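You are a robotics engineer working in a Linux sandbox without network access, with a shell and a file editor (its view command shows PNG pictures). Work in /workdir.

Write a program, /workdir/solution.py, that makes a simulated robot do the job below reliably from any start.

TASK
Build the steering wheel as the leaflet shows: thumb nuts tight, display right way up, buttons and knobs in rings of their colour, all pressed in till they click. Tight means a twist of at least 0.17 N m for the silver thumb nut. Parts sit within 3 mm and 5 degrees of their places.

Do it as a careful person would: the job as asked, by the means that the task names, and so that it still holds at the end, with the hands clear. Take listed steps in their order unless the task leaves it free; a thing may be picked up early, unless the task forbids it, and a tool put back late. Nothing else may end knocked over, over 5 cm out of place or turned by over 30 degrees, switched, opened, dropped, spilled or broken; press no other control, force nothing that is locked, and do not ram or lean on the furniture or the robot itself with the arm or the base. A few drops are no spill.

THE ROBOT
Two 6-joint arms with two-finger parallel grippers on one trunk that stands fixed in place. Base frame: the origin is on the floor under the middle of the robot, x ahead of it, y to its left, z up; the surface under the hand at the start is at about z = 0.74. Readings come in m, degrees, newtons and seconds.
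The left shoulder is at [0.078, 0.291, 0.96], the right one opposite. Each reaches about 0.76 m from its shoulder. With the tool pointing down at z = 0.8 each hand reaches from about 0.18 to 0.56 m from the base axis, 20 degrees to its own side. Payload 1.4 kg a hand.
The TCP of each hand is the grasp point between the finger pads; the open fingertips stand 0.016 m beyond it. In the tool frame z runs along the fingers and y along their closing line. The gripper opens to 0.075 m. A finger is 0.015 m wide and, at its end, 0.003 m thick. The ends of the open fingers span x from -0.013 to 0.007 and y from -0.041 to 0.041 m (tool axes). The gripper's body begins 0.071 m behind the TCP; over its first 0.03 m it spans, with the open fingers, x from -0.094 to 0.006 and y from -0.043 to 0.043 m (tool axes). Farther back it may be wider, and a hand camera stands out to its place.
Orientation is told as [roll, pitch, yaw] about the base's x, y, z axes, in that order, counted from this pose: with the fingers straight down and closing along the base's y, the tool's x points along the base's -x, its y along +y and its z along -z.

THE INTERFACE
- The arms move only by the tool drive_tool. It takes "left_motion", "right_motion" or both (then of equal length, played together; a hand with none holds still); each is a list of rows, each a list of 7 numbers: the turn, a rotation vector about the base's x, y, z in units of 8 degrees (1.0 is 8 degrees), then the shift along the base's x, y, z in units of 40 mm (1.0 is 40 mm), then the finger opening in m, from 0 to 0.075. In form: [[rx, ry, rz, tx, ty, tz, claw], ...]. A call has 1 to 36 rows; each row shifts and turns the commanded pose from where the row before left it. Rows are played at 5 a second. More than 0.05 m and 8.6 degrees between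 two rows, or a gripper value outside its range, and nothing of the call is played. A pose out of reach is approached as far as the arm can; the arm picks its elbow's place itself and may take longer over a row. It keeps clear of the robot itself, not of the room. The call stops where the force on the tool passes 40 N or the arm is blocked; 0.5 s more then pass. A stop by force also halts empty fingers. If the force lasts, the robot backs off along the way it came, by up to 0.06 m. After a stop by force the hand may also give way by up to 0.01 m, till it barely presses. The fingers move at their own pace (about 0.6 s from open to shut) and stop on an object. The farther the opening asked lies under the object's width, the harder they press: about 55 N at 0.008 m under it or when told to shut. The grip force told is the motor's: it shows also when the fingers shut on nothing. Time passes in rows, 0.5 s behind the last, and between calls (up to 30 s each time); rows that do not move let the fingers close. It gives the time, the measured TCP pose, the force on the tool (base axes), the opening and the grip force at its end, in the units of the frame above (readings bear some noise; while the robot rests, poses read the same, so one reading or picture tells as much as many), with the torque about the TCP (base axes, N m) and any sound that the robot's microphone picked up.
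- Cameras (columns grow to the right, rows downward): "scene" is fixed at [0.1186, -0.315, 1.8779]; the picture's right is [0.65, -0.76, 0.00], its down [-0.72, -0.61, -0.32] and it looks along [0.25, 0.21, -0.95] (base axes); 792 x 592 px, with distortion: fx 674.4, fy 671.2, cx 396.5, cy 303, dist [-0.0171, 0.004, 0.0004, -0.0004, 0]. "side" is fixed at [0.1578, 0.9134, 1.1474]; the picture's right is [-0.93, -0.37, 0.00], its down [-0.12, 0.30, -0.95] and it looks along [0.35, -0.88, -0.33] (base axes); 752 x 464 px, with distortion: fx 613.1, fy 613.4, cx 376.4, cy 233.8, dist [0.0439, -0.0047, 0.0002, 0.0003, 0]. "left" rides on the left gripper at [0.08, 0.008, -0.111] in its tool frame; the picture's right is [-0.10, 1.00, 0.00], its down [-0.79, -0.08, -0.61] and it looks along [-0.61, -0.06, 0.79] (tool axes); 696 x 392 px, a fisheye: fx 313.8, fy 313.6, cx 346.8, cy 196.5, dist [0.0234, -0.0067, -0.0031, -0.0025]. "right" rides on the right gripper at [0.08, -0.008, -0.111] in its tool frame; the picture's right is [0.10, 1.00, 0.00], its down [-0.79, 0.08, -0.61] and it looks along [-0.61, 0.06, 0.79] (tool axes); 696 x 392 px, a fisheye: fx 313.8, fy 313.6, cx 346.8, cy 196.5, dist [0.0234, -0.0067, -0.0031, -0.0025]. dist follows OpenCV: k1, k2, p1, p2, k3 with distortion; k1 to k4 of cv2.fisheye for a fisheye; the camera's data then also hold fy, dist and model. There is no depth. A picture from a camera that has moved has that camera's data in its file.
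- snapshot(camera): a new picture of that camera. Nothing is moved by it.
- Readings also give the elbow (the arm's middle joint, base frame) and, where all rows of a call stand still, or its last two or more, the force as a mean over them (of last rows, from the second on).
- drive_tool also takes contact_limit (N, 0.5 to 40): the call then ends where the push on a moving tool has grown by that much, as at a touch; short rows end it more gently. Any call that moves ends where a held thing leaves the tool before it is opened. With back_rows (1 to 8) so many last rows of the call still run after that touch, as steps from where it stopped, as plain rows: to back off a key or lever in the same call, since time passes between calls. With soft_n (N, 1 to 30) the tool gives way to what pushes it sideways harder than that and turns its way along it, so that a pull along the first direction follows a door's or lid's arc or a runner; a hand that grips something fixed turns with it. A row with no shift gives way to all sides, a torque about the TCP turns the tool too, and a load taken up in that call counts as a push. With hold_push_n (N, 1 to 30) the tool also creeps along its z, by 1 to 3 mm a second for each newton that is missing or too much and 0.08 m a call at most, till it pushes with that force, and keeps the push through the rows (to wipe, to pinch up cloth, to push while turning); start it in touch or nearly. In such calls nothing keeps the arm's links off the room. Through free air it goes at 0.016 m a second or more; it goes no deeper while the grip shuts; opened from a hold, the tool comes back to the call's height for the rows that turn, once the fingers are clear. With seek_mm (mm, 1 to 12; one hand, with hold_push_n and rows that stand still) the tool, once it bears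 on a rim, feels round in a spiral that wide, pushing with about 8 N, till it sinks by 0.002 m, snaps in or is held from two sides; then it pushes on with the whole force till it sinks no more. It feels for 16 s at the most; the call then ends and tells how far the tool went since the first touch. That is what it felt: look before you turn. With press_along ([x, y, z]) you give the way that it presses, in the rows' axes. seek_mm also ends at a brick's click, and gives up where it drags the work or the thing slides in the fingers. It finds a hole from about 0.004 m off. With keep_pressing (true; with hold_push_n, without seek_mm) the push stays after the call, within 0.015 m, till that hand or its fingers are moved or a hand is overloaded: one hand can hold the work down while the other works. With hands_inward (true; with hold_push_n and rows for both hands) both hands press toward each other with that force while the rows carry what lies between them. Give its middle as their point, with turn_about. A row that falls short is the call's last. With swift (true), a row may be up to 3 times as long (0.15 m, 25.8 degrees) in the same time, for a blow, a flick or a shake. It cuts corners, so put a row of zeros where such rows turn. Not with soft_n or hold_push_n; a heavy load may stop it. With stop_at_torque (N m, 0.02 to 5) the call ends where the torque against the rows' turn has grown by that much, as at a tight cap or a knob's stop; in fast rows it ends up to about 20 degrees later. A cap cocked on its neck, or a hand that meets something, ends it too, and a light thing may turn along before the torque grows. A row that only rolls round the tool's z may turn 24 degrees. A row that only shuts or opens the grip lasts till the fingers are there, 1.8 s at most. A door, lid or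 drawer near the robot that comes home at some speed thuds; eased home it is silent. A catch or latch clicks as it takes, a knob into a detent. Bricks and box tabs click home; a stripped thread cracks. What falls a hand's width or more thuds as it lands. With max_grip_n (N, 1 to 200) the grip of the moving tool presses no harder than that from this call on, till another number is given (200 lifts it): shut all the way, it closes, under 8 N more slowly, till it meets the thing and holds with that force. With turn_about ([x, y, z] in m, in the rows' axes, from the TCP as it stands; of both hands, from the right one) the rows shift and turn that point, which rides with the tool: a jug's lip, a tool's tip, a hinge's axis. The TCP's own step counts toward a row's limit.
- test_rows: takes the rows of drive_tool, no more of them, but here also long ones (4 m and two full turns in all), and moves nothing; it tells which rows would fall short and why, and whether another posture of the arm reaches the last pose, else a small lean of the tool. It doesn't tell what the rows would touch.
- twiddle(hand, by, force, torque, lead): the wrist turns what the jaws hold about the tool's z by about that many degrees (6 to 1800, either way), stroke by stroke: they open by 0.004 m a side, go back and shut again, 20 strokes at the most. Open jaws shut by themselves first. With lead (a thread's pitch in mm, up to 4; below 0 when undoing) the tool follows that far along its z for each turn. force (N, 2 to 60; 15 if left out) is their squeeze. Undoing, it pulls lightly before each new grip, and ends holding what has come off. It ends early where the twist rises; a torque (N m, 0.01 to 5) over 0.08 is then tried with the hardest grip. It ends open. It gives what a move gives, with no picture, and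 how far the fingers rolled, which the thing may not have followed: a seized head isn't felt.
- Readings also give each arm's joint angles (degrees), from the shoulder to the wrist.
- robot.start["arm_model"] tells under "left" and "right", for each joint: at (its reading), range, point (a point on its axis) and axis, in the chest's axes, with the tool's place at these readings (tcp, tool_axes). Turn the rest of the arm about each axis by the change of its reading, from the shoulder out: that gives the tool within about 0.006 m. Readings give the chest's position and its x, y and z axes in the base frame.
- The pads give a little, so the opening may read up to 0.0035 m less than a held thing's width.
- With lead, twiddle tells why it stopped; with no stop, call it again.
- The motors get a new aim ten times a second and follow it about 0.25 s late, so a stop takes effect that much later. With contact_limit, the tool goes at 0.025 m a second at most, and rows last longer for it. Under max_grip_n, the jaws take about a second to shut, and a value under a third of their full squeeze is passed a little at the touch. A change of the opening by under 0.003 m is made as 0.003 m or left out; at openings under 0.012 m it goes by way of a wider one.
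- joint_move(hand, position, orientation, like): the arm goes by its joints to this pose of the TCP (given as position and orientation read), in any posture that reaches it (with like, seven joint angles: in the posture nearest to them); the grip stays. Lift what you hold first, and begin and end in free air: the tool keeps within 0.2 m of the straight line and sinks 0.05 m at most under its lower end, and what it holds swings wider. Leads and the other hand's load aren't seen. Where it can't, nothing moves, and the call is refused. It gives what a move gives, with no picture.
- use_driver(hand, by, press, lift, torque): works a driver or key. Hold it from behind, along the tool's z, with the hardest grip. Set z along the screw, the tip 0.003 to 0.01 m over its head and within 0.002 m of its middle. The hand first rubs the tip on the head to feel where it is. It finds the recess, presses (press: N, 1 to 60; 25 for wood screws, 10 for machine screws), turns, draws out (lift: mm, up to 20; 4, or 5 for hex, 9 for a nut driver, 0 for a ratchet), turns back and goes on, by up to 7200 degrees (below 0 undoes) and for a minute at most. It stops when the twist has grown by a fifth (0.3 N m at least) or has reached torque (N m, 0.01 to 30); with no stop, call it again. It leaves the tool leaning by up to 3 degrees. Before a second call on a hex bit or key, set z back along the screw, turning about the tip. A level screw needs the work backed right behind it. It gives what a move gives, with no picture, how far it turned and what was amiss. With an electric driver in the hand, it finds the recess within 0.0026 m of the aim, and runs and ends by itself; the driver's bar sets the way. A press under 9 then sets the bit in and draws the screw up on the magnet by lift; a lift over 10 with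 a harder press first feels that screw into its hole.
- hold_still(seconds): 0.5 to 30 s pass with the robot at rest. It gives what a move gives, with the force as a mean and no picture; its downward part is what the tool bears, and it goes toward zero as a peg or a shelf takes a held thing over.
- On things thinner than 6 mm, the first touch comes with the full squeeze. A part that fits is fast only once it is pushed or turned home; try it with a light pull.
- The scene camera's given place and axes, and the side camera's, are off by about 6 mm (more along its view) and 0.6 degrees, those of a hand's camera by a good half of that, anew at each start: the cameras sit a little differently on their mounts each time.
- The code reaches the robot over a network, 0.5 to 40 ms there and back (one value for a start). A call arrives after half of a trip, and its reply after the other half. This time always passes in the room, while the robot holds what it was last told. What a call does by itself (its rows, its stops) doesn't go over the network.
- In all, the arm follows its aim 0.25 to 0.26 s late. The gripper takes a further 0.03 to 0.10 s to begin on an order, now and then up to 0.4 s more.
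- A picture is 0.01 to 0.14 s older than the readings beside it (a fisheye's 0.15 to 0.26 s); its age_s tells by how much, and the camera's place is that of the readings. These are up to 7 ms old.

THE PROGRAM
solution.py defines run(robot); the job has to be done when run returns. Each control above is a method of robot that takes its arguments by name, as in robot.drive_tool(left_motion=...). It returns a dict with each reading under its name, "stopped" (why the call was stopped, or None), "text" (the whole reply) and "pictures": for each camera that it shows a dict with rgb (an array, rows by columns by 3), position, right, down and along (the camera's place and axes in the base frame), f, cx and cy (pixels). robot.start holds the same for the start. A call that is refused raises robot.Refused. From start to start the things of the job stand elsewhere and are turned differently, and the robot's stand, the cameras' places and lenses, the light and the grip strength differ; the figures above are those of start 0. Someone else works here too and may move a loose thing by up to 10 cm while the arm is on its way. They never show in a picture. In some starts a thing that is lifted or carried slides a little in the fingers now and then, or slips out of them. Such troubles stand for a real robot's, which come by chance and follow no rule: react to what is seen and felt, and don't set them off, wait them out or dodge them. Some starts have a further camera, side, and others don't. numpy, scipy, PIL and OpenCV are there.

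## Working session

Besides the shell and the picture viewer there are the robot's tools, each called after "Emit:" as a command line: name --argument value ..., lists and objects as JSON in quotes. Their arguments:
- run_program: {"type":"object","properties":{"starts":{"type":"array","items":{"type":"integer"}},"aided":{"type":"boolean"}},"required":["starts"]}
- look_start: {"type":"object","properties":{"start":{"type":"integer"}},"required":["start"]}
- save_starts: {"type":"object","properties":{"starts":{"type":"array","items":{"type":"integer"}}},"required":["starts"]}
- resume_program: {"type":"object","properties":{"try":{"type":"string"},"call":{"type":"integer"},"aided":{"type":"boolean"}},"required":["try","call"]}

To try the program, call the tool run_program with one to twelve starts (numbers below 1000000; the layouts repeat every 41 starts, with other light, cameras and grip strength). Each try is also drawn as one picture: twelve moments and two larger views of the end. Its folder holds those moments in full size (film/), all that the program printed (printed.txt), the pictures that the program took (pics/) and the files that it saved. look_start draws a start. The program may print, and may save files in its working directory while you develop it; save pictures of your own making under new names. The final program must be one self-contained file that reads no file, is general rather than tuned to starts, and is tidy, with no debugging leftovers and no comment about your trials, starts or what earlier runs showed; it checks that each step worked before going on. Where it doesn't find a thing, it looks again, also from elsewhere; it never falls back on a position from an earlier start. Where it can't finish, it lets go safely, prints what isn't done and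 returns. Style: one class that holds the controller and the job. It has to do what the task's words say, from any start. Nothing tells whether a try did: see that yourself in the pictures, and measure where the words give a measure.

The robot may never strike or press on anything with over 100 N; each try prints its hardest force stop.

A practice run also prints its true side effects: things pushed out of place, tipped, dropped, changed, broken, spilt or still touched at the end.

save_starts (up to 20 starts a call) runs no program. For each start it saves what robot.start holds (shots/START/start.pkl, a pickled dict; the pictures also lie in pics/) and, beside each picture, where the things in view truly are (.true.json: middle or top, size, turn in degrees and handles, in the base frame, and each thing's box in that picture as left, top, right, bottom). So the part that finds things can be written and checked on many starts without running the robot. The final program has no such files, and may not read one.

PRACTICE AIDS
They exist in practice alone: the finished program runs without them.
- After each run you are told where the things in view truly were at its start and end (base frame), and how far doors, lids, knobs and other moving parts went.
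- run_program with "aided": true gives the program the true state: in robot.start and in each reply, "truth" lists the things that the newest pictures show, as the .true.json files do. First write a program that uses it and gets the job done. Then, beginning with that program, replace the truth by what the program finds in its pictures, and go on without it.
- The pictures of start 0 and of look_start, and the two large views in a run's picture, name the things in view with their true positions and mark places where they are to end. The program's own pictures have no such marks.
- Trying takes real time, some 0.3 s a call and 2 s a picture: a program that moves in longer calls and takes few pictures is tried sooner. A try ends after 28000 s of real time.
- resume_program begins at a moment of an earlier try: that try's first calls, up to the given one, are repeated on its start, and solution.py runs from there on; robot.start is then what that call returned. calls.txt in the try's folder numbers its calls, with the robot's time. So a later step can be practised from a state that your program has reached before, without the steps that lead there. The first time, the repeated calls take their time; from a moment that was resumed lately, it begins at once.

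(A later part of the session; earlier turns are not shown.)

View /workdir/v/a.png

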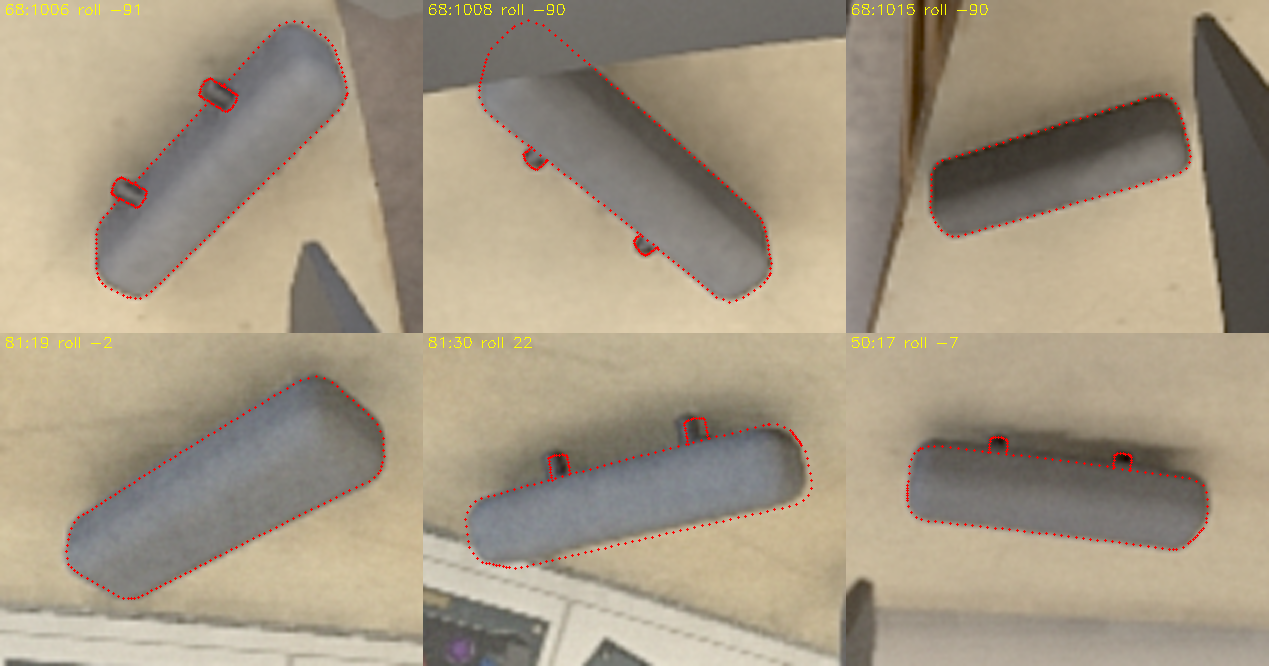

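```bash
cd /workdir && wc -l src/*.py && cat src/p1_geom.py src/p2_prims.py
```

```text
    77 src/p1_geom.py
    87 src/p2_prims.py
   178 src/p3_vision.py
   148 src/p4_arm.py
   354 src/p5_parts.py
   140 src/p6_find.py
   371 src/p7_core.py
   281 src/p8_job.py
   408 src/p9_steps.py
  2044 total
"""Builds the steering wheel of the leaflet with two soft arms and their hand cameras."""
import itertools
import math

import cv2
import numpy as np
from numpy.linalg import inv as inverse
from scipy.spatial import ConvexHull
from scipy.spatial.transform import Rotation

MM = 0.001
UP = np.array([0.0, 0.0, 1.0])
HANDS = ("left", "right")


# ---------------------------------------------------------------- poses

def turn(vector):
    """The rotation matrix of a rotation vector in radians."""
    return cv2.Rodrigues(np.asarray(vector, float).reshape(3, 1))[0]


def turn_of(matrix):
    return Rotation.from_matrix(matrix[:3, :3]).as_rotvec()


def pose(position=(0, 0, 0), matrix=None):
    """A pose, or one for each of many positions."""
    result = np.tile(np.eye(4), np.shape(position)[:-1] + (1, 1))
    result[..., :3, 3] = position
    if matrix is not None:
        result[..., :3, :3] = matrix
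    return result


def shift(x=0.0, y=0.0, z=0.0):
    return pose(np.stack(np.broadcast_arrays(x, y, z), -1))


def spin(axis, degrees):
    """A pose that only turns, about the axis "x", "y" or "z"; or one for each of many angles."""
    (i, j), angles = {"x": (1, 2), "y": (2, 0), "z": (0, 1)}[axis], np.radians(degrees)
    T = np.tile(np.eye(4), angles.shape + (1, 1))
    T[..., i, i], T[..., i, j], T[..., j, i], T[..., j, j] = np.cos(angles), -np.sin(angles), np.sin(angles), np.cos(angles)
    return T


def carry(T, points):
    """Where a pose puts these points; or where each of many poses puts them all."""
    return np.asarray(points, float) @ T[..., :3, :3].swapaxes(-1, -2) + (T[:, None, :3, 3] if T.ndim > 2 else T[:3, 3])


def nudge(T, step):
    """The pose T shifted by step[:3] and turned about its own origin by step[3:]."""
    return pose(T[:3, 3] + step[:3], turn(step[3:]) @ T[:3, :3])


def step_between(A, B):
    """The step that nudges A to B."""
    return np.r_[B[:3, 3] - A[:3, 3], turn_of(B[:3, :3] @ A[:3, :3].T)]


def heading(vector):
    return math.degrees(math.atan2(vector[1], vector[0]))


def wrap(degrees, period=360.0):
    return (degrees + period / 2) % period - period / 2


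def combinations(*ranges):
    """All combinations of these values, as one array for each range."""
    return np.array(list(itertools.product(*ranges)), float).T


def unit(v):
    return v / (np.linalg.norm(v, axis=-1, keepdims=True) + 1e-12)


# ---------------------------------------------------------------- shapes (given in mm)

def circle(x, y, radius, count=20):
    angles = np.arange(count) * 2 * math.pi / count
    return np.stack([x + radius * np.cos(angles), y + radius * np.sin(angles)], 1)


def rounded(corners, radius, count=16):
    """The outline around circles at these corners, anticlockwise."""
    points = np.concatenate([circle(x, y, radius, count) for x, y in corners])
    return points[ConvexHull(points).vertices]


def rectangle(x0, x1, y0, y1):
    return np.array([(x0, y0), (x1, y0), (x1, y1), (x0, y1)], float)


def mirrored(right_half):
    half = np.array(right_half, float)
    return np.concatenate([half, half[::-1] * (-1, 1)])


def at_height(outline, z):
    return np.column_stack([outline, np.full(len(outline), z)])


def mark(outline, z, contrast, spacing=0.012):
    """A level edge that shows all round. Contrast weighs the logarithms of red, green and blue:
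    the sum is about 1 or more higher inside the outline than outside."""
    return {"kind": "mark", "points": at_height(outline, z) * MM, "contrast": contrast, "spacing": spacing}


def wall(outline, z0, z1, contrast, spacing=0.02):
    """The silhouette of a flat piece of any outline."""
    return {**mark(outline, z1, contrast, spacing), "kind": "wall", "depth": (z1 - z0) * MM}


def solid(points, contrast=None, spacing=0.012):
    """A convex body: it hides what is behind it, and with a contrast its silhouette is an edge."""
    points = np.asarray(points, float) * MM
    planes = np.unique(ConvexHull(points).equations.round(9), axis=0)
    return {"kind": "solid", "points": points, "planes": planes, "contrast": contrast, "spacing": spacing}


def prism(outline, z0, z1, contrast=None, spacing=0.012):
    return solid(np.concatenate([at_height(outline, z0), at_height(outline, z1)]), contrast, spacing)


def moved_planes(T, planes):
    normals = planes[:, :3] @ T[:3, :3].T
    return np.column_stack([normals, planes[:, 3] - normals @ T[:3, 3]])


def moved_shape(T, shape):
    return [{**feature, "points": carry(T, feature["points"]),
             **({"planes": moved_planes(T, feature["planes"])} if "planes" in feature else {})} for feature in shape]


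def screens_of(shape, T):
    return [moved_planes(T, feature["planes"]) for feature in shape if feature["kind"] == "solid"]


def halo(outline, z, gap):
    """Points all round an outline, a gap outside it; several gaps take turns."""
    points, directions = along_loop(at_height(outline, z), cv2.arcLength(outline.astype(np.float32), True) / 60)
    return (points + np.resize(gap, (len(points), 1)) * np.cross(directions, UP)) * MM


def patch(outline, z, colour, weight=1.0, inset=2.0, without=()):
    """Points that show a colour: they fill a level outline, but for the outlines to do without."""
    def depth(polygon, point):
        return cv2.pointPolygonTest(polygon.astype(np.float32), point, True)

    step = math.sqrt(cv2.contourArea(outline.astype(np.float32)) / 50)
    xs, ys = (np.arange(low + (high - low) % step / 2, high, step) for low, high in zip(outline.min(0), outline.max(0)))
    points = [(x, y) for x, y in [*itertools.product(xs, ys), *halo(outline, z, -inset)[::2, :2] / MM]
              if depth(outline, (x, y)) > 0.9 * inset and all(depth(gap, (x, y)) < -inset for gap in without)]
    return at_height(np.array(points), z) * MM, colour, weight


def ball(radius, z):
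    """Points spread evenly over a sphere."""
    heights, angles = np.linspace(-0.97, 0.97, 40), 2.4 * np.arange(40)
    rings = np.sqrt(1 - heights ** 2)
    return (radius * np.stack([rings * np.cos(angles), rings * np.sin(angles), heights], 1) + z * UP) * MM
```

```bash
cd /workdir && cat src/p5_parts.py
```

```text
# ---------------------------------------------------------------- the things of the job
# The jig's frame has its origin on the table under the hub, x to the right and y away from the robot.
# A part's frame has its origin on the face that comes to rest, with z up.

TABLE = 0.74
STUDS = ((27, 10), (-27, 10), (0, -26))
STUD_TIP = 82
DARK = np.array([-0.7, -0.7, -0.7])
SILVER = ((0.8, 0.8, 1.2), (-7, 0, 7))
WOOD = (5, 0, -5)
RINGS = {"white": (-62, 36), "blue": (62, 36), "yellow": (-65, 72), "orange": (65, 72), "red": (-98, 62),
         "green": (98, 62), "purple": (-54, -36), "gold": (54, -36)}
KNOBS = ("purple", "gold")
BUTTONS = tuple(colour for colour in RINGS if colour not in KNOBS)
CLICKING = ("button", "knob", "display", "grip")
RING_CONTRAST = {"red": (2, 0, 0), "yellow": (0.9, 0.9, 0), "white": (0.5, 0.5, 0.5), "green": (0, 2, 0),
                 "orange": (1.4, 0, 0), "blue": (0, 0, 2), "purple": (1, 0, 1.5), "gold": (0.9, 0.9, 0)}
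CAP_CONTRAST = {"red": (2, -2, 0), "yellow": (0.7, 0.7, -1.4), "white": SILVER, "green": (-2, 2, 0),
                "orange": (1.3, 0, -1.3), "blue": (-1, 0, 1), "purple": (0, -1.5, 1.5), "gold": (0.7, 0.7, -1.4)}
ANY_TURN = tuple(range(0, 360, 15))


def holes(centres, radius, z, contrast=(-1, -1, -1)):
    return [mark(circle(x, y, radius), z, contrast, 0.005) for x, y in centres]


def box_outline(half_x, half_y, radius):
    return rounded(rectangle(radius - half_x, half_x - radius, radius - half_y, half_y - radius), radius)


def turned_body(profile, contrast):
    """A convex body of revolution from pairs of radius and height."""
    return solid(np.concatenate([at_height(circle(0, 0, radius), z) for radius, z in profile]), contrast, 0.005)


def lying(height, axis="y", tilt=0.0, odds=1.0):
    """A way to rest on a level top, and how readily it is believed."""
    return shift(z=height * MM) @ spin(axis, tilt), odds


def holds(places, lows, pitches=np.arange(-28, 57, 4)):
    """Tool poses for these pinches at all pitches, with the fingers' lowest point at each of the heights; the first is the best."""
    index, low, pitch = combinations(range(len(places)), lows, pitches)
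    x, y, yaw, width, slant = np.array([(*middle, *more) for middle, *more in places])[index.astype(int)].T
    leans = tool_pose((0, 0, 0), yaw, pitch) @ pose(-PAD)
    return {"poses": shift(x * MM, y * MM, low * MM - lowest(leans, FINGER_TIPS)) @ leans, "widths": width * MM,
            "fault": slant / 50 + np.hypot(x, y) / 400 + (pitch - 8) ** 2 / 4000 + (low != lows[0]), "lying": np.zeros(len(x), bool)}


def some(ways, chosen):
    return {key: column[chosen] for key, column in ways.items()}


def overhang(ways):
    """How far the fingertips of these holds reach under the part's lower face."""
    return np.maximum(abs(ways["poses"][:, 2, 1]) * ways["widths"] / 2 - lowest(ways["poses"], FINGER_TIPS), 0.0)


def one_way(T, width):
    return {"poses": T[None], "widths": np.array([width])}


def corner_holds(outline, low):
    """Pinches from each corner of a rounded triangle to the side that lies opposite, square to it or at a slant."""
    points, places = along_loop(at_height(outline, 0), 0.5)[0][:, :2], []
    for (corner, facing), slant in itertools.product(zip(STUDS, (-53.1, 53.1, 0)), range(-24, 25, 8)):
        frame = spin("z", facing + slant)[:2, :2]
        across, along = ((points - corner) @ frame).T
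        near, far = along[abs(across) < 7].min(), along[abs(across) < 7].max()
        if far - near < 66:
            places += [(corner + frame[:, 1] * (near + far) / 2, facing + slant + flip, far - near, slant ** 2 / 8) for flip in (0, 180)]
    return holds(places, [low])


def round_holds(radius, height, low):
    """Ways to hold a round part that stands, and one that lies with its x downward; the steepest of these can seat it."""
    yaw, pitch = np.array([(0, pitch) for pitch in range(54, 111, 4)] + [(180, -pitch) for pitch in range(46, 103, 4)]).T
    leans, steep = tool_pose((0, 0, 0), yaw, pitch), (0 < pitch) & (pitch < 78)
    tips, z = carry(leans, FINGER_TIPS), height / 2 * MM - carry(leans, [PAD])[:, 0, 2]
    z = np.where(steep, np.maximum(z, 1.2 * MM - tips[..., 2].min(1)), z)
    on_its_side = {"poses": shift((radius - 1.8) * MM - tips[..., 0].max(1), 0, z) @ leans, "widths": np.full(len(z), 2 * radius * MM),
                   "fault": 0.3 + steep * (pitch - 58) ** 2 / 1500, "lying": np.ones(len(z), bool)}
    return joined(holds([((0, 0), yaw, 2 * radius, 0) for yaw in ANY_TURN], [low]), on_its_side)


def long_holds(width):
    return holds([((x, 0), yaw, width, abs(x)) for x in (0, -12, 12) for yaw in (0, 180)], [2.5])


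def leaning_holds(width, height, overlap=4.5):
    """Pinches from the foot of a block's near side to its far upper edge, for a hand that leans to reach far."""
    roll, yaw, pitch, skew = combinations(range(4, 23, 2), (0, 180), range(24, 57, 4), (0, 4, 8))
    cos, sin = np.cos(np.radians(roll)), np.sin(np.radians(roll))
    foot = np.minimum((height * cos - width * sin - overlap) / cos, 2.5)
    near, far = np.maximum(foot, 0) * sin - width / 2 * cos, width / 2 * cos + height * sin
    poses = spin("x", roll) @ shift(0, (near + far) / 2 * MM, (width / 2 * sin + foot * cos) * MM) @ touching(tool_pose((0, 0, 0), yaw, pitch))
    return {"poses": spin("z", skew * np.sign(poses[:, 0, 2])) @ poses, "widths": (far - near + skew / 8) * MM,
            "fault": 0.2 + (roll / 25) ** 2 + (pitch - 8) ** 2 / 8000 + skew / 100, "lying": np.zeros(len(roll), bool)}


def joined(*tables):
    return {key: np.concatenate([ways[key] for ways in tables]) for key in tables[0]}


def skin_of(item):
    """Points all over a small part; a long one is taken without its pins."""
    if is_round(item):
        corners = corners_of(item["shape"])
        return np.linspace(corners, corners * (1, 1, 0) + item["core"], 4).reshape(-1, 3)
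    corners = item["shape"][0]["points"]
    section = corners[ConvexHull(corners[:, 1:]).vertices] * (0, 1, 1)
    section = np.concatenate([section, along_loop(section, 3 * MM)[0]])
    return np.linspace(*(section + (sign * (corners[:, 0].max() - 3 * MM), 0, 0) for sign in (1, -1)), 45).reshape(-1, 3)


def rough_holds(item, T, floor):
    """Pinches on a part at T from any side and at a slant, as deep as the floor lets them go."""
    long, skin = is_long(item), skin_of(item)
    yaw, pitch, roll, outward = combinations(range(0, 360, 6 if long else 12), (-32, -16, 0, 16, 30, 38, 44, 49), range(-40, 41, 4), range(1 + long))
    poses = inverse(T) @ tool_pose(carry(T, item["core"]), yaw, pitch, roll) @ pose(-PAD)
    along, _, up = np.degrees(np.arcsin(np.minimum(abs(poses[:, :3, 1]), 1.0))).T
    poses[:, 0, 3] -= outward * np.sign(poses[:, 0, 2]) * np.maximum(skin[:, 0].max() - (10 + 0.5 * along) * MM, 0.0)
    slant = (along / 45) ** 2 + (up / item["slant"]) ** 2 if long else np.minimum(up, 90 - up) / 90
    fault = slant + (pitch - 8) ** 2 / 4000 + roll ** 2 / 1500 + 0.2 * outward
    fit = np.maximum(*(joint_room(arm_angles(hand, T @ poses @ shift(z=-0.02))) for hand in HANDS)) > -4
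    if long:
        fit &= (along < (31 if floor > TABLE else 54)) & (up < item["slant"])
    best = np.flatnonzero(fit)[np.argsort(fault[fit])[:3000]]
    poses, fault, leans = poses[best], fault[best], T @ poses[best]
    x, y, z = np.moveaxis(carry(inverse(poses), skin).astype(np.float32), -1, 0)
    lifts = unit(leans[:, 2, :3] * (1, 0, 1))
    across = (unit(poses[:, :3, 1] * (not long, 1, 1)) @ skin.T).astype(np.float32)

    def reaches(values, rise):
        """The extremes of these values among the points that the fingers cover when they have risen by so much."""
        u, w = x - (rise * lifts[:, 0])[:, None], 15.5 * MM - z + (rise * lifts[:, 2])[:, None]
        covered = (w > np.maximum(0.2 * (4.5 * MM - u), 0)) & (u < 7 * MM) & (u > -4 * MM - 0.87 * w)
        return np.array([np.where(covered, sign * values, -1.0).max(1) for sign in (1, -1)])

    rise = 0.0
    for _ in range(2):
        sides = reaches(y, rise - 1 * MM)
        widths, middles = sides.sum(0), (sides[0] - sides[1]) / 2
        tips = lowest(leans @ shift(y=middles), FINGER_TIPS) - abs(leans[:, 2, 1]) * opening_for(leans, widths) / 2
        rise = np.maximum(floor - 0.5 * MM - tips, 0.0) / np.linalg.norm(leans[:, 2, :3:2], axis=1)
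    missed = [(np.array([across.max(1), -across.min(1)]) - reaches(across, rise + margin * MM)).max(0) / MM for margin in (2.0, 5.0)]
    ways = {"poses": poses @ pose(rise[:, None] * lifts) @ shift(y=middles), "widths": widths, "fault": fault + 0.15 * np.minimum(missed[1], 4)}
    return some(ways, (widths < WIDE_OPEN - 0.007) & (missed[0] < 1.5))


def thing(name, shape, paint, around, rests, turns=(0,), **more):
    """A thing's edges, its colours, points just off it, its ways to rest and the turns that leave it the same."""
    return {"name": name, "shape": shape, "paint": paint, "halo": around, "turns": turns,
            "rests": [T for T, _ in rests], "odds": [odds for _, odds in rests], "proud": 0.0, "lay": [0], "shows": 0.5, **more}


def jig():
    base, hub, label = rectangle(-139.8, 139.8, -85.1, 39.5), circle(0, 0, 37, 48), rectangle(-30.3, 30.3, -82.9, -69.4)
    shape = [wall(base, 0, 7, (-2.2, 0, 1.2)), mark(label, 7, (1.6, 0.4, -0.6)), mark(hub, 40, SILVER),
             prism(base, 0, 6.8), prism(circle(0, 0, 36.5), 34, 39.8), prism(circle(0, 0, 27), 7, 34)]
    shape += [prism(circle(x, -52.4, 6), 7, 58, ((1.5, 1, 0), (-5, 0, 6))) for x in (-105.4, 105.4)]
    shape += [prism(circle(x, y, 3, 8), 40, STUD_TIP) for x, y in STUDS]
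    shape += [prism(circle(x, y, 6.5, 8), 7, 10) for x in (-128, 128) for y in (-74, 28)]
    paint = [patch(base, 7, "grey", 1, 4, [circle(0, 0, 50), label]), patch(hub, 40, "white", 0.6)]
    spikes = np.array([(x, y, STUD_TIP) for x, y in STUDS] + [(x, -52.4, 58) for x in (-105.4, 105.4)]) * MM
    return thing("jig", shape, paint, halo(base, 3, (6, 12, 20)), [lying(0)], top=(base, 7, "grey"), spikes=spikes)


def board(name, half_x, half_y, height, radius, centres, sockets, covered=()):
    """A wooden board with holes that parts stand in."""
    outline = rectangle(-half_x, half_x, -half_y, half_y)
    shape = [prism(outline, 0, height, WOOD, 0.02)] + holes(centres, radius, height)
    return thing(name, shape, [patch(outline, height, "wood", 1, 3, covered)], halo(outline, height / 2, (7, 13, 22)),
                 [lying(0)], top=(outline, height, "wood"),
                 sockets=[(kind, shift(x * MM, y * MM, height * MM) @ spin("z", yaw)) for kind, x, y, yaw in sockets])


def rack():
    centres = [(x, 0) for x in range(-120, 121, 48)]
    return board("rack", 140, 20, 18, 6.3, centres, [("button", x, y, 0) for x, y in centres])


def tray():
    centres = [(-95, 20), (-95, -20), (-37, 20), (-37, -20), (35, 32), (85, 32), (30, -32), (90, -32)]
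    sockets = [("grip", -95, 0, 90), ("grip", -37, 0, 90), ("display", 60, 32, 0), ("knob", 30, -32, 0), ("knob", 90, -32, 0)]
    return board("tray", 120, 60, 12, 3.8, centres, sockets, [rectangle(15, 105, 5, 60)])


def leaflet():
    sheet, rest = rectangle(-210, 210, 0, 297), lying(3, "x", 60)
    panels = [rectangle(112, 190, 18, 68), rectangle(20, 85, 28, 68), rectangle(-185, -125, 212, 232), rectangle(125, 178, 216, 238)]
    bench, _, _ = patch(rectangle(-210, 210, -30, 0), 1, "bench")
    paint = [patch(panel, 0, "dark") for panel in panels] + [patch(sheet, 0, "paper", 2, 4, panels)]
    return thing("leaflet", [prism(sheet, -4, 0, SILVER, 0.02)], paint + [(carry(inverse(rest[0]), bench), "bench", 2)],
                 halo(panels[0], 0, 12), [rest], ground="paper")


def paddle_bar():
    outline = mirrored([(8.8, -37.7), (14.3, -35.3), (34.1, -18.6), (39.2, -15.1), (46.6, -12.8), (76, -10), (78.3, -32.8),
                        (80.9, -34.9), (95.3, -30.4), (97.8, -22.8), (97.9, 24.8), (95.4, 32.7), (81.7, 37), (78.4, 36.3),
                        (76.5, 16.5), (37.4, 22)])
    pieces = (rectangle(-98, -77, -34, 36), rectangle(77, 98, -34, 36), rectangle(-77, 77, -11, 19),
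              np.array([(-38, -11), (-10, -37), (10, -37), (38, -11)]))
    shape = [wall(outline, 0, 4, (-0.9, 0, 0.9), 0.012)] + holes(STUDS, 3.45, 4, (1.2, 0, -1.2))
    lobes = [((x, y), yaw, 20, 0) for x in (-87.5, 87.5) for y in (-23, 27) for yaw in (90, -90)]
    return thing("paddle bar", shape + [prism(piece, 0.5, 3.9) for piece in pieces], [patch(outline, 4, "blue")],
                 halo(outline, 2, (4, 8)), [lying(22), lying(0, odds=0.8)], kind="plate", depth=(STUD_TIP - 40) * MM, seat=shift(z=40 * MM),
                 holds=holds(lobes, [-5, 0.7]), lay=[], blocks=rectangle(-60, 60, -40, 40))


def wheel_plate():
    outline = mirrored([(39.4, -61.8), (74.8, -62), (88.6, -63.2), (100.5, -65.7), (110.5, -67.4), (119.8, -63.4), (128, -56.7),
                        (130.3, -44.9), (130.9, -9.3), (130.2, 28.2), (128.1, 52.1), (121.5, 66.7), (112.2, 80.4),
                        (97.2, 85.7), (78.8, 89.1), (39.4, 89.7)])
    shape, paint = [wall(outline, 0, 4, DARK), prism(outline * 0.98, 0.5, 3.9)], [patch(outline, 4, "black", 1, 4)]
    for colour, (x, y) in RINGS.items():
        outer, inner = (14.5, 10.9) if colour in KNOBS else (11.25, 7.4)
        contrast = np.array(RING_CONTRAST[colour])
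        shape += [mark(circle(x, y, outer, 32), 4, contrast), mark(circle(x, y, inner, 32), 4, -contrast)]
        paint.append((at_height(circle(x, y, (outer + inner) / 2, 10), 4) * MM, colour, 0.06))
    rims = [((x, -8), yaw, 29.5, 0) for x in (-115, 115) for yaw in (90, -90)]
    return thing("wheel plate", shape, paint, halo(outline, 2, (5, 10, 18)), [lying(22), lying(0, odds=0.8)], top=(outline, 4, "black"),
                 kind="plate", depth=(STUD_TIP - 58) * MM, seat=shift(z=58 * MM), holds=holds(rims, [-5, 0.7]), lay=[], blocks=rectangle(-60, 60, -40, 40))


def triangle(name, colour, height, seat, low):
    outline = rounded(STUDS, 9.25, 24)
    if colour == "white":
        shape = [mark(outline, height, SILVER, 0.008), prism(outline, 0, height)]
    else:
        shape = [prism(outline, 0, height, (1.2, -1.2, 0), 0.008)]
    return thing(name, shape + holes(STUDS, 3.35, height), [patch(outline, height, colour, 1, 2, [circle(*stud, 3) for stud in STUDS])],
                 halo(outline, height * 0.7, 6), [lying(0)], top=(outline, height, colour), kind="plate",
                 depth=(STUD_TIP - seat) * MM, seat=shift(z=seat * MM), holds=corner_holds(outline, low))


def thumb_nut(number):
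    outline = circle(0, 0, 11.22, 24)
    shape = [mark(outline, 12.5, SILVER, 0.005), prism(outline, 0, 12.5)] + holes([(0, 0)], 3.04, 12.5)
    paint = [patch(outline, 12.5, "white", 1, 1.5, [circle(0, 0, 3.5)]), patch(circle(0, 0, 1.6), 12.2, "dark", 0.4, 0)]
    return thing(f"thumb nut {number + 1}", shape, paint, halo(outline, 8, 7), [lying(0), lying(11, "y", 90, 0.75)], ANY_TURN,
                 kind="nut", depth=12 * MM, proud=6 * MM, seat=shift(*np.r_[STUDS[number], 70] * MM), holds=round_holds(11, 12.5, 2.5),
                 core=6.3 * MM * UP, lay=[0, 1], shows=0.8)


def button(colour):
    shape = [turned_body([(8.88, 0), (8.88, 9.1), (6, 12.55)], CAP_CONTRAST[colour]),
             turned_body([(4.6, -11.9), (5.48, -10.9), (5.48, 0)], (-1, -1, 0))]
    return thing(colour + " button", shape, [(ball(6, 6.5), colour, 1), (ball(3.3, -7.5), "dark", 0.5)], ball(17, 6.5),
                 [lying(9, "y", 90), lying(8.6, "y", 73), lying(12.1, odds=0.85), lying(13.1, "y", 180, 0.8)], ANY_TURN,
                 kind="button", depth=12 * MM, proud=1 * MM, seat=shift(*np.r_[RINGS[colour], 62] * MM), holds=round_holds(9, 9.3, 2),
                 core=4.7 * MM * UP, lay=[0, 1])


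def knob(colour):
    shape = [turned_body([(11.1, 0), (11.1, 11.3), (8.6, 14)], CAP_CONTRAST[colour]), prism(circle(0, 0, 4, 8), -8, 0)]
    paint = [patch(circle(0, 0, 11), 7, colour)]
    return thing(colour + " knob", shape, paint, ball(20, 7), [lying(8), lying(11.1, "y", 90, 0.75), lying(8.4, "y", 49, 0.75), lying(14, "y", 180, 0.75)], ANY_TURN,
                 kind="knob", depth=8 * MM, proud=1 * MM, seat=shift(*np.r_[RINGS[colour], 62] * MM), holds=round_holds(11, 11.3, 2.5),
                 core=5.7 * MM * UP, lay=[0, 1])


def display():
    outline, screen = box_outline(41, 21.5, 3), rectangle(-35.3, 35.3, -16.3, 10.9)
    shape = [prism(outline, 0, 15.5, (-0.7, -0.7, 0), 0.025), mark(screen, 15.5, (0, 1, 0), 0.006)]
    paint = [patch(screen, 15.5, "screen"), patch(outline, 15.5, "dark", 1, 1.2, [screen])]
    return thing("display", shape + [prism(circle(x, 0, 3, 8), -8, 0) for x in (-25, 25)], paint, halo(outline, 10, 5),
                 [lying(8), lying(7.3, "x", 23, 0.85), lying(7.3, "x", -23, 0.85)],
                 kind="display", depth=8 * MM, proud=1.5 * MM, seat=shift(0, 62 * MM, 62 * MM),
                 holds=joined(long_holds(44), leaning_holds(44, 16)), core=8 * MM * UP, slant=23)


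def grip(side):
    corner = 5.7 * unit(np.array([(1, 0, 0), (0, 1, 0), (0, 0, 1), (1, 1, 1), *itertools.permutations((0.87, 0.5, 0))]))
    body = np.concatenate([(corner + (40.7, 8.3, 3.5)) * signs for signs in itertools.product((1, -1), repeat=3)]) + 9.2 * UP
    shape = [solid(body, ((-3.2, 0, 2.5), (1.2, 1.2, 1.2)), 0.008)] + [prism(circle(x, 0, 2.8, 8), -8, 0, DARK, 0.003) for x in (-20, 20)]
    outline = box_outline(46, 14, 3)
    paint = [patch(outline, 9.2, "rubber", 1, 3), (np.array([(x, 0, z) for x in (-20, 20) for z in (-3.5, -6)]) * MM, "rubber", 0.2)]
    return thing(side + " grip", shape, paint, halo(outline, 9.2, (7, 12)),
                 [lying(8), lying(7.6, "x", 42, 0.95), lying(14, "x", 90, 0.95), lying(18.4, "x", 180, 0.7)], (0, 180),
                 kind="grip", depth=8 * MM, proud=1.5 * MM, seat=shift(-116 * MM * side_of(side), -10 * MM, 62 * MM) @ spin("z", 90),
                 holds=long_holds(28), core=9.2 * MM * UP, slant=70, lay=[0, 2], unseen_on=("grey", "black"), shows=0.8)


def make_fixtures():
    return [jig(), rack(), tray(), leaflet()]


def make_parts():
    """The parts in the leaflet's order, each with its seat on the jig and the ways to hold it."""
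    plates = [paddle_bar(), triangle("spacer", "white", 14, 44, 3), wheel_plate(), triangle("clamp plate", "red", 8, 62, 1.2)]
    return (plates + [thumb_nut(number) for number in range(3)] + [button(colour) for colour in BUTTONS]
            + [knob(colour) for colour in KNOBS] + [display()] + [grip(side) for side in HANDS])


def corners_of(shape):
    return np.concatenate([feature["points"] for feature in shape])


def middle_of(item):
    return item["paint"][0][0].mean(0)


def is_round(item):
    return item["turns"] is ANY_TURN


def is_long(item):
    return "core" in item and not is_round(item)


def levelled(item, poses):
    """These poses of a thing; a long part is rolled upright about its core."""
    if not is_long(item):
        return poses
    yaws = np.degrees(np.arctan2(poses[:, 1, 0], poses[:, 0, 0]))
    return pose(carry(poses, [item["core"]])[:, 0]) @ spin("z", yaws) @ pose(-item["core"])


def lies(item, T):
    """Whether a round part is on its side."""
    return is_round(item) & (abs(T[..., 2, 2]) < 0.75)


def alike(item, A, B):
    """Whether two poses of a thing are much the same."""
    agreement = (A[:3, :3] * (B @ spin("z", item["turns"]))[:, :3, :3]).sum(2)
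    return (np.linalg.norm(carry(A, middle_of(item)) - carry(B, middle_of(item))) < 0.018
            and ((agreement[:, 0] > 0.8) & (agreement[:, 2] > 0.975)).any())


def squared(item, T, width):
    """A part's pose T in the tool's frame once the fingers have shut to this width; None if that fits none of its holds."""
    ways = item["holds"]
    misfit = abs(ways["widths"] - 1 * MM - width)
    if misfit.min() > 2 * MM:
        return None
    if is_round(item):
        T = T @ spin("z", heading(T[1, :2]) - 90)
        T = T @ spin("z", 180 * (T[2, 0] < 0))
    lines = ways["poses"][:, :3, 1] @ T[:3, :3].T
    apart = np.linalg.norm(carry(T @ ways["poses"], [PAD])[:, 0] - PAD, axis=1)
    best = np.argmin(np.arccos(np.clip(lines[:, 1], -1, 1)) + 10 * apart + 0.25 * (misfit / MM) ** 2)
    axis = np.cross(lines[best], (0, 1, 0))
    T = pose(PAD, turn(unit(axis) * math.atan2(np.linalg.norm(axis), lines[best, 1]))) @ pose(-PAD) @ T
    return shift(y=-(T @ ways["poses"][best])[1, 3]) @ T


def boxes_of(shape, T):
    """Boxes around the solids of a shape."""
    yaw, faces = heading(T[:3, 1]), [T[:3, 2]] * int(0.1 < T[2, 2] < 0.9999)
    return [box_around(carry(T, feature["points"]), yaw, faces) for feature in shape if feature["kind"] == "solid"]
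```

```bash
cd /workdir && cat src/p6_find.py
```

```text
# ---------------------------------------------------------------- finding things by their colours
# A tint is the logarithm of brightness, of red over green and of green over blue, less those of the bench.

TINT_AXES = np.array([[1 / 3, 1, 0], [1 / 3, -1, 1], [1 / 3, 0, -1]], np.float32)
TINTS = {"bench": ((-0.1, 0, 0), (0.35, 0.04, 0.06)), "wood": ((-0.2, 0.17, 0.22), (0.3, 0.07, 0.1)),
         "white": ((0.12, -0.075, -0.17), (0.3, 0.05, 0.07)), "grey": ((-0.6, -0.14, -0.28), (0.3, 0.08, 0.12)),
         "black": ((-1.1, -0.07, -0.19), (0.3, 0.08, 0.12)), "screen": ((0, -0.2, -0.06), (0.35, 0.06, 0.09)),
         "red": ((-0.75, 0.95, -0.08), (0.35, 0.25, 0.15)), "yellow": ((-0.5, 0.14, 0.88), (0.35, 0.1, 0.25)),
         "green": ((-0.68, -0.69, 0.33), (0.35, 0.25, 0.2)),
         "orange": ((-0.53, 0.51, 0.44), (0.35, 0.14, 0.18)), "blue": ((-0.57, -0.45, -0.73), (0.35, 0.16, 0.2)),
         "purple": ((-0.59, 0.38, -0.95), (0.35, 0.18, 0.28))}
IN_SOCKET, SOCKET_ODDS = -1, 1.25
GRID_STEP = 3 * MM
GRID = np.stack(np.meshgrid(np.arange(-0.05, 0.95, GRID_STEP), np.arange(-0.9, 0.7, GRID_STEP), [TABLE]), -1)[:, :, 0]


def seen_at(view, image, points):
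    """What an image of the view holds at these points of the room."""
    return sample(image, to_pixels(view["picture"], carry(inverse(view["camera"]), points)))


def tints_of(view):
    tints = np.log(view["image"] + 0.03) @ TINT_AXES
    points = GRID[40:-60:4, 70:-60:4]
    samples = seen_at(view, tints, points).reshape(-1, 3)
    areas = seen_at(view, view["open"], points).ravel() / np.linalg.norm(points.reshape(-1, 3) - view["camera"][:3, 3], axis=1) ** 3
    bench = np.array([-0.55, 0.13, 0.3])
    for width in (2.0, 1.5, 1.0, 0.7, 0.5, 0.5):
        weights = areas * np.exp(-0.5 * (((samples - bench) / (width * np.array([0.3, 0.04, 0.06]))) ** 2).sum(1)) + 1e-30
        bench = weights @ samples / weights.sum()
    return tints - bench.astype(np.float32)


def colours_of(view):
    """For each colour, an image of how surely each pixel shows it."""
    if "colours" not in view:
        tints = tints_of(view)
        likeness = {name: np.exp(-0.5 * (((tints - mean) / width) ** 2).sum(2)) for name, (mean, width) in TINTS.items()}
        total = sum(likeness.values()) + 0.01
        maps = {name: (view["open"] * image / total).astype(np.float32) for name, image in likeness.items()}
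        maps["dark"] = np.clip(-2.5 * tints[..., 0] - 0.6, 0, 1) * (maps["grey"] + maps["black"] + maps["bench"] + maps["white"])
        maps["paper"] = maps["white"] + maps["grey"] / 2
        maps["rubber"] = maps["grey"] + maps["black"]
        golden = np.clip((cv2.GaussianBlur(tints[..., 1], (0, 0), 1.0) - 0.09) / 0.06, 0, 1) / 2
        maps["gold"], maps["yellow"] = maps["yellow"] * (0.5 + golden), maps["yellow"] * (1 - golden)
        view["colours"] = maps
    return view["colours"]


def paint_score(view, item, poses, floors, grounds):
    """How well a view shows a thing's colours at these poses, on floors of these heights and colours."""
    def project(points, frames=poses):
        points = carry(frames, points)
        return to_pixels(view["picture"], carry(inverse(view["camera"]), points)), points[..., 2] > floors[:, None]

    colours, matching, seen, whole = colours_of(view), 0.0, 1e-6, 1e-6
    for points, colour, weight in item["paint"]:
        pixels, showing = project(points)
        weights = showing * weight / len(points)
        matching += (sample(colours[colour], pixels) * weights).sum(1)
        seen, whole = seen + (sample(view["open"], pixels) * weights).sum(1), whole + weights.sum(1)
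    pixels, _ = project(item["halo"], levelled(item, poses))
    around, ground = sample(view["open"], pixels).sum(1) + 1e-6, sample(colours["bench"], pixels).sum(1)
    for colour in set(grounds) - {"bench"}:
        ground += sample(colours[colour], pixels).sum(1) * (grounds == colour)
    spill = sample(colours[item["paint"][0][1]], pixels).sum(1) / around
    in_sight = np.minimum(np.minimum(seen / whole, around / pixels.shape[1]) / 0.55, 1.0)
    return (matching / seen - spill) * np.minimum(0.5 + ground / around, 1.0) * in_sight ** 0.7


def blobs(view, item, size, near, screens):
    """The places a little over the bench behind which a patch of the thing's colour and size shows."""
    points, cells = GRID + 0.012 * UP, size / GRID_STEP
    flat = seen_at(view, colours_of(view)[item["paint"][0][1]], points)
    flat = cv2.morphologyEx(flat, cv2.MORPH_TOPHAT, np.ones((int(1.8 * cells) | 1,) * 2))
    strength = cv2.GaussianBlur(flat, (0, 0), 0.35 * cells) - cv2.GaussianBlur(flat, (0, 0), 0.9 * cells)
    peaks = (strength >= cv2.dilate(strength, np.ones((int(cells) | 1,) * 2))) & (strength > 0.04)
    if near is not None:
        peaks &= np.linalg.norm(points[..., :2] - near[0][:2], axis=2) < near[1] + size
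    places = points[peaks][np.argsort(-strength[peaks])]
    for planes in screens:
        places = places[~hidden(view["camera"][:3, 3], places, planes, 0.0)]
    return places[:12]


def top_under(point, tops):
    """The height and the colour of what lies under a point."""
    found = [(T[2, 3] + height * MM, colour) for T, (outline, height, colour) in tops
             if cv2.pointPolygonTest(outline.astype(np.float32), tuple(carry(inverse(T), point)[:2] / MM), False) >= 0]
    return max(found, default=(TABLE, "bench"))


def first_guesses(view, item, places, tops):
    """A thing in all its rests and turns on the lines of sight to these places: pose, floor, its colour, and rest."""
    eye, guesses = view["camera"][:3, 3], []
    for place, (rest, resting) in itertools.product(places, enumerate(item["rests"])):
        centre = carry(resting, middle_of(item))
        yaws = (0,) if is_round(item) and abs(resting[2, 2]) > 0.99 else ANY_TURN
        for floor in {TABLE, *(T[2, 3] + top[1] * MM for T, top in tops)}:
            point = eye + (place - eye) * (floor + centre[2] - eye[2]) / (place[2] - eye[2])
            height, ground = top_under(point, tops)
            if height == floor and ground not in item.get("unseen_on", ()):
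                guesses += [(shift(*point[:2], floor) @ spin("z", yaw) @ shift(*-centre[:2]) @ resting,
                             floor, item.get("ground", ground), rest) for yaw in yaws]
    return guesses


def sightings(view, item, tops=(), sockets=(), near=None, screens=()):
    """The likeliest poses of a thing in a view, best first: it rests on the bench or on a top, or stands in a socket."""
    middle, size = middle_of(item), np.linalg.norm(item["halo"] - item["halo"].mean(0), axis=1).mean()
    guesses = first_guesses(view, item, blobs(view, item, size, near, screens), tops)
    guesses += [(T, T[2, 3], top_under(T[:3, 3], tops)[1], IN_SOCKET) for T in sockets]
    if not guesses:
        return []
    poses, floors, grounds, rests = (np.array(column) for column in zip(*guesses))
    axes = np.concatenate([np.zeros((1, 3)), np.eye(3), -np.eye(3)])
    rounds = [(np.array(list(itertools.product(np.linspace(-0.7, 0.7, 5 if size > 0.06 else 0), np.linspace(-0.7, 0.7, 5), [0]))
                        + [(0, 0, 0)]), 0.1)]
    rounds += [(axes * stride, min(0.04 / stride, 0.7)) for stride in np.geomspace(0.25, 0.02, 16)]
    for (moves, alike), keep in zip(rounds, np.geomspace(240, 30, len(rounds)).astype(int)):
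        tried = np.repeat(poses[:, None], len(moves), axis=1)
        pivots, free = poses[:, :3, :3] @ middle, (rests != IN_SOCKET) | (moves.max() < 0.06)
        across = unit(poses[:, :3, 1] * (1, 1, 0))
        for index, (x, y, yaw) in enumerate(moves):
            twist = turn(UP * yaw)
            tried[free, index, :3, :3] = twist @ poses[free, :3, :3]
            tried[free, index, :3, 3] += (pivots - pivots @ twist.T + size * (x * np.cross(across, UP) + y * across))[free]
        scores = paint_score(view, item, tried.reshape(-1, 4, 4), floors.repeat(len(moves)), grounds.repeat(len(moves)))
        scores = scores.reshape(len(poses), -1) * np.array(item["odds"] + [SOCKET_ODDS])[rests, None]
        order = np.argsort(-scores.max(1))[:2 * keep]
        poses, scores = tried[order, scores.argmax(1)[order]], scores.max(1)[order]
        floors, grounds, rests = floors[order], grounds[order], rests[order]
        centres = poses[:, :3, :3] @ middle + poses[:, :3, 3]
        same = (np.linalg.norm(centres[:, None] - centres, axis=2) < size / 3) & (rests[:, None] == rests)
        same &= np.einsum("aij,bij->ab", poses[:, :3, :3], poses[:, :3, :3]) > 1 + 2 * math.cos(alike)
        order = np.flatnonzero(~np.tril(same, -1).any(1))[:keep]
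        poses, scores, floors, grounds, rests = poses[order], scores[order], floors[order], grounds[order], rests[order]
    return [{"pose": T, "paint": score, "rest": rest} for T, score, rest in zip(poses, scores, rests) if score > 0.25]
```

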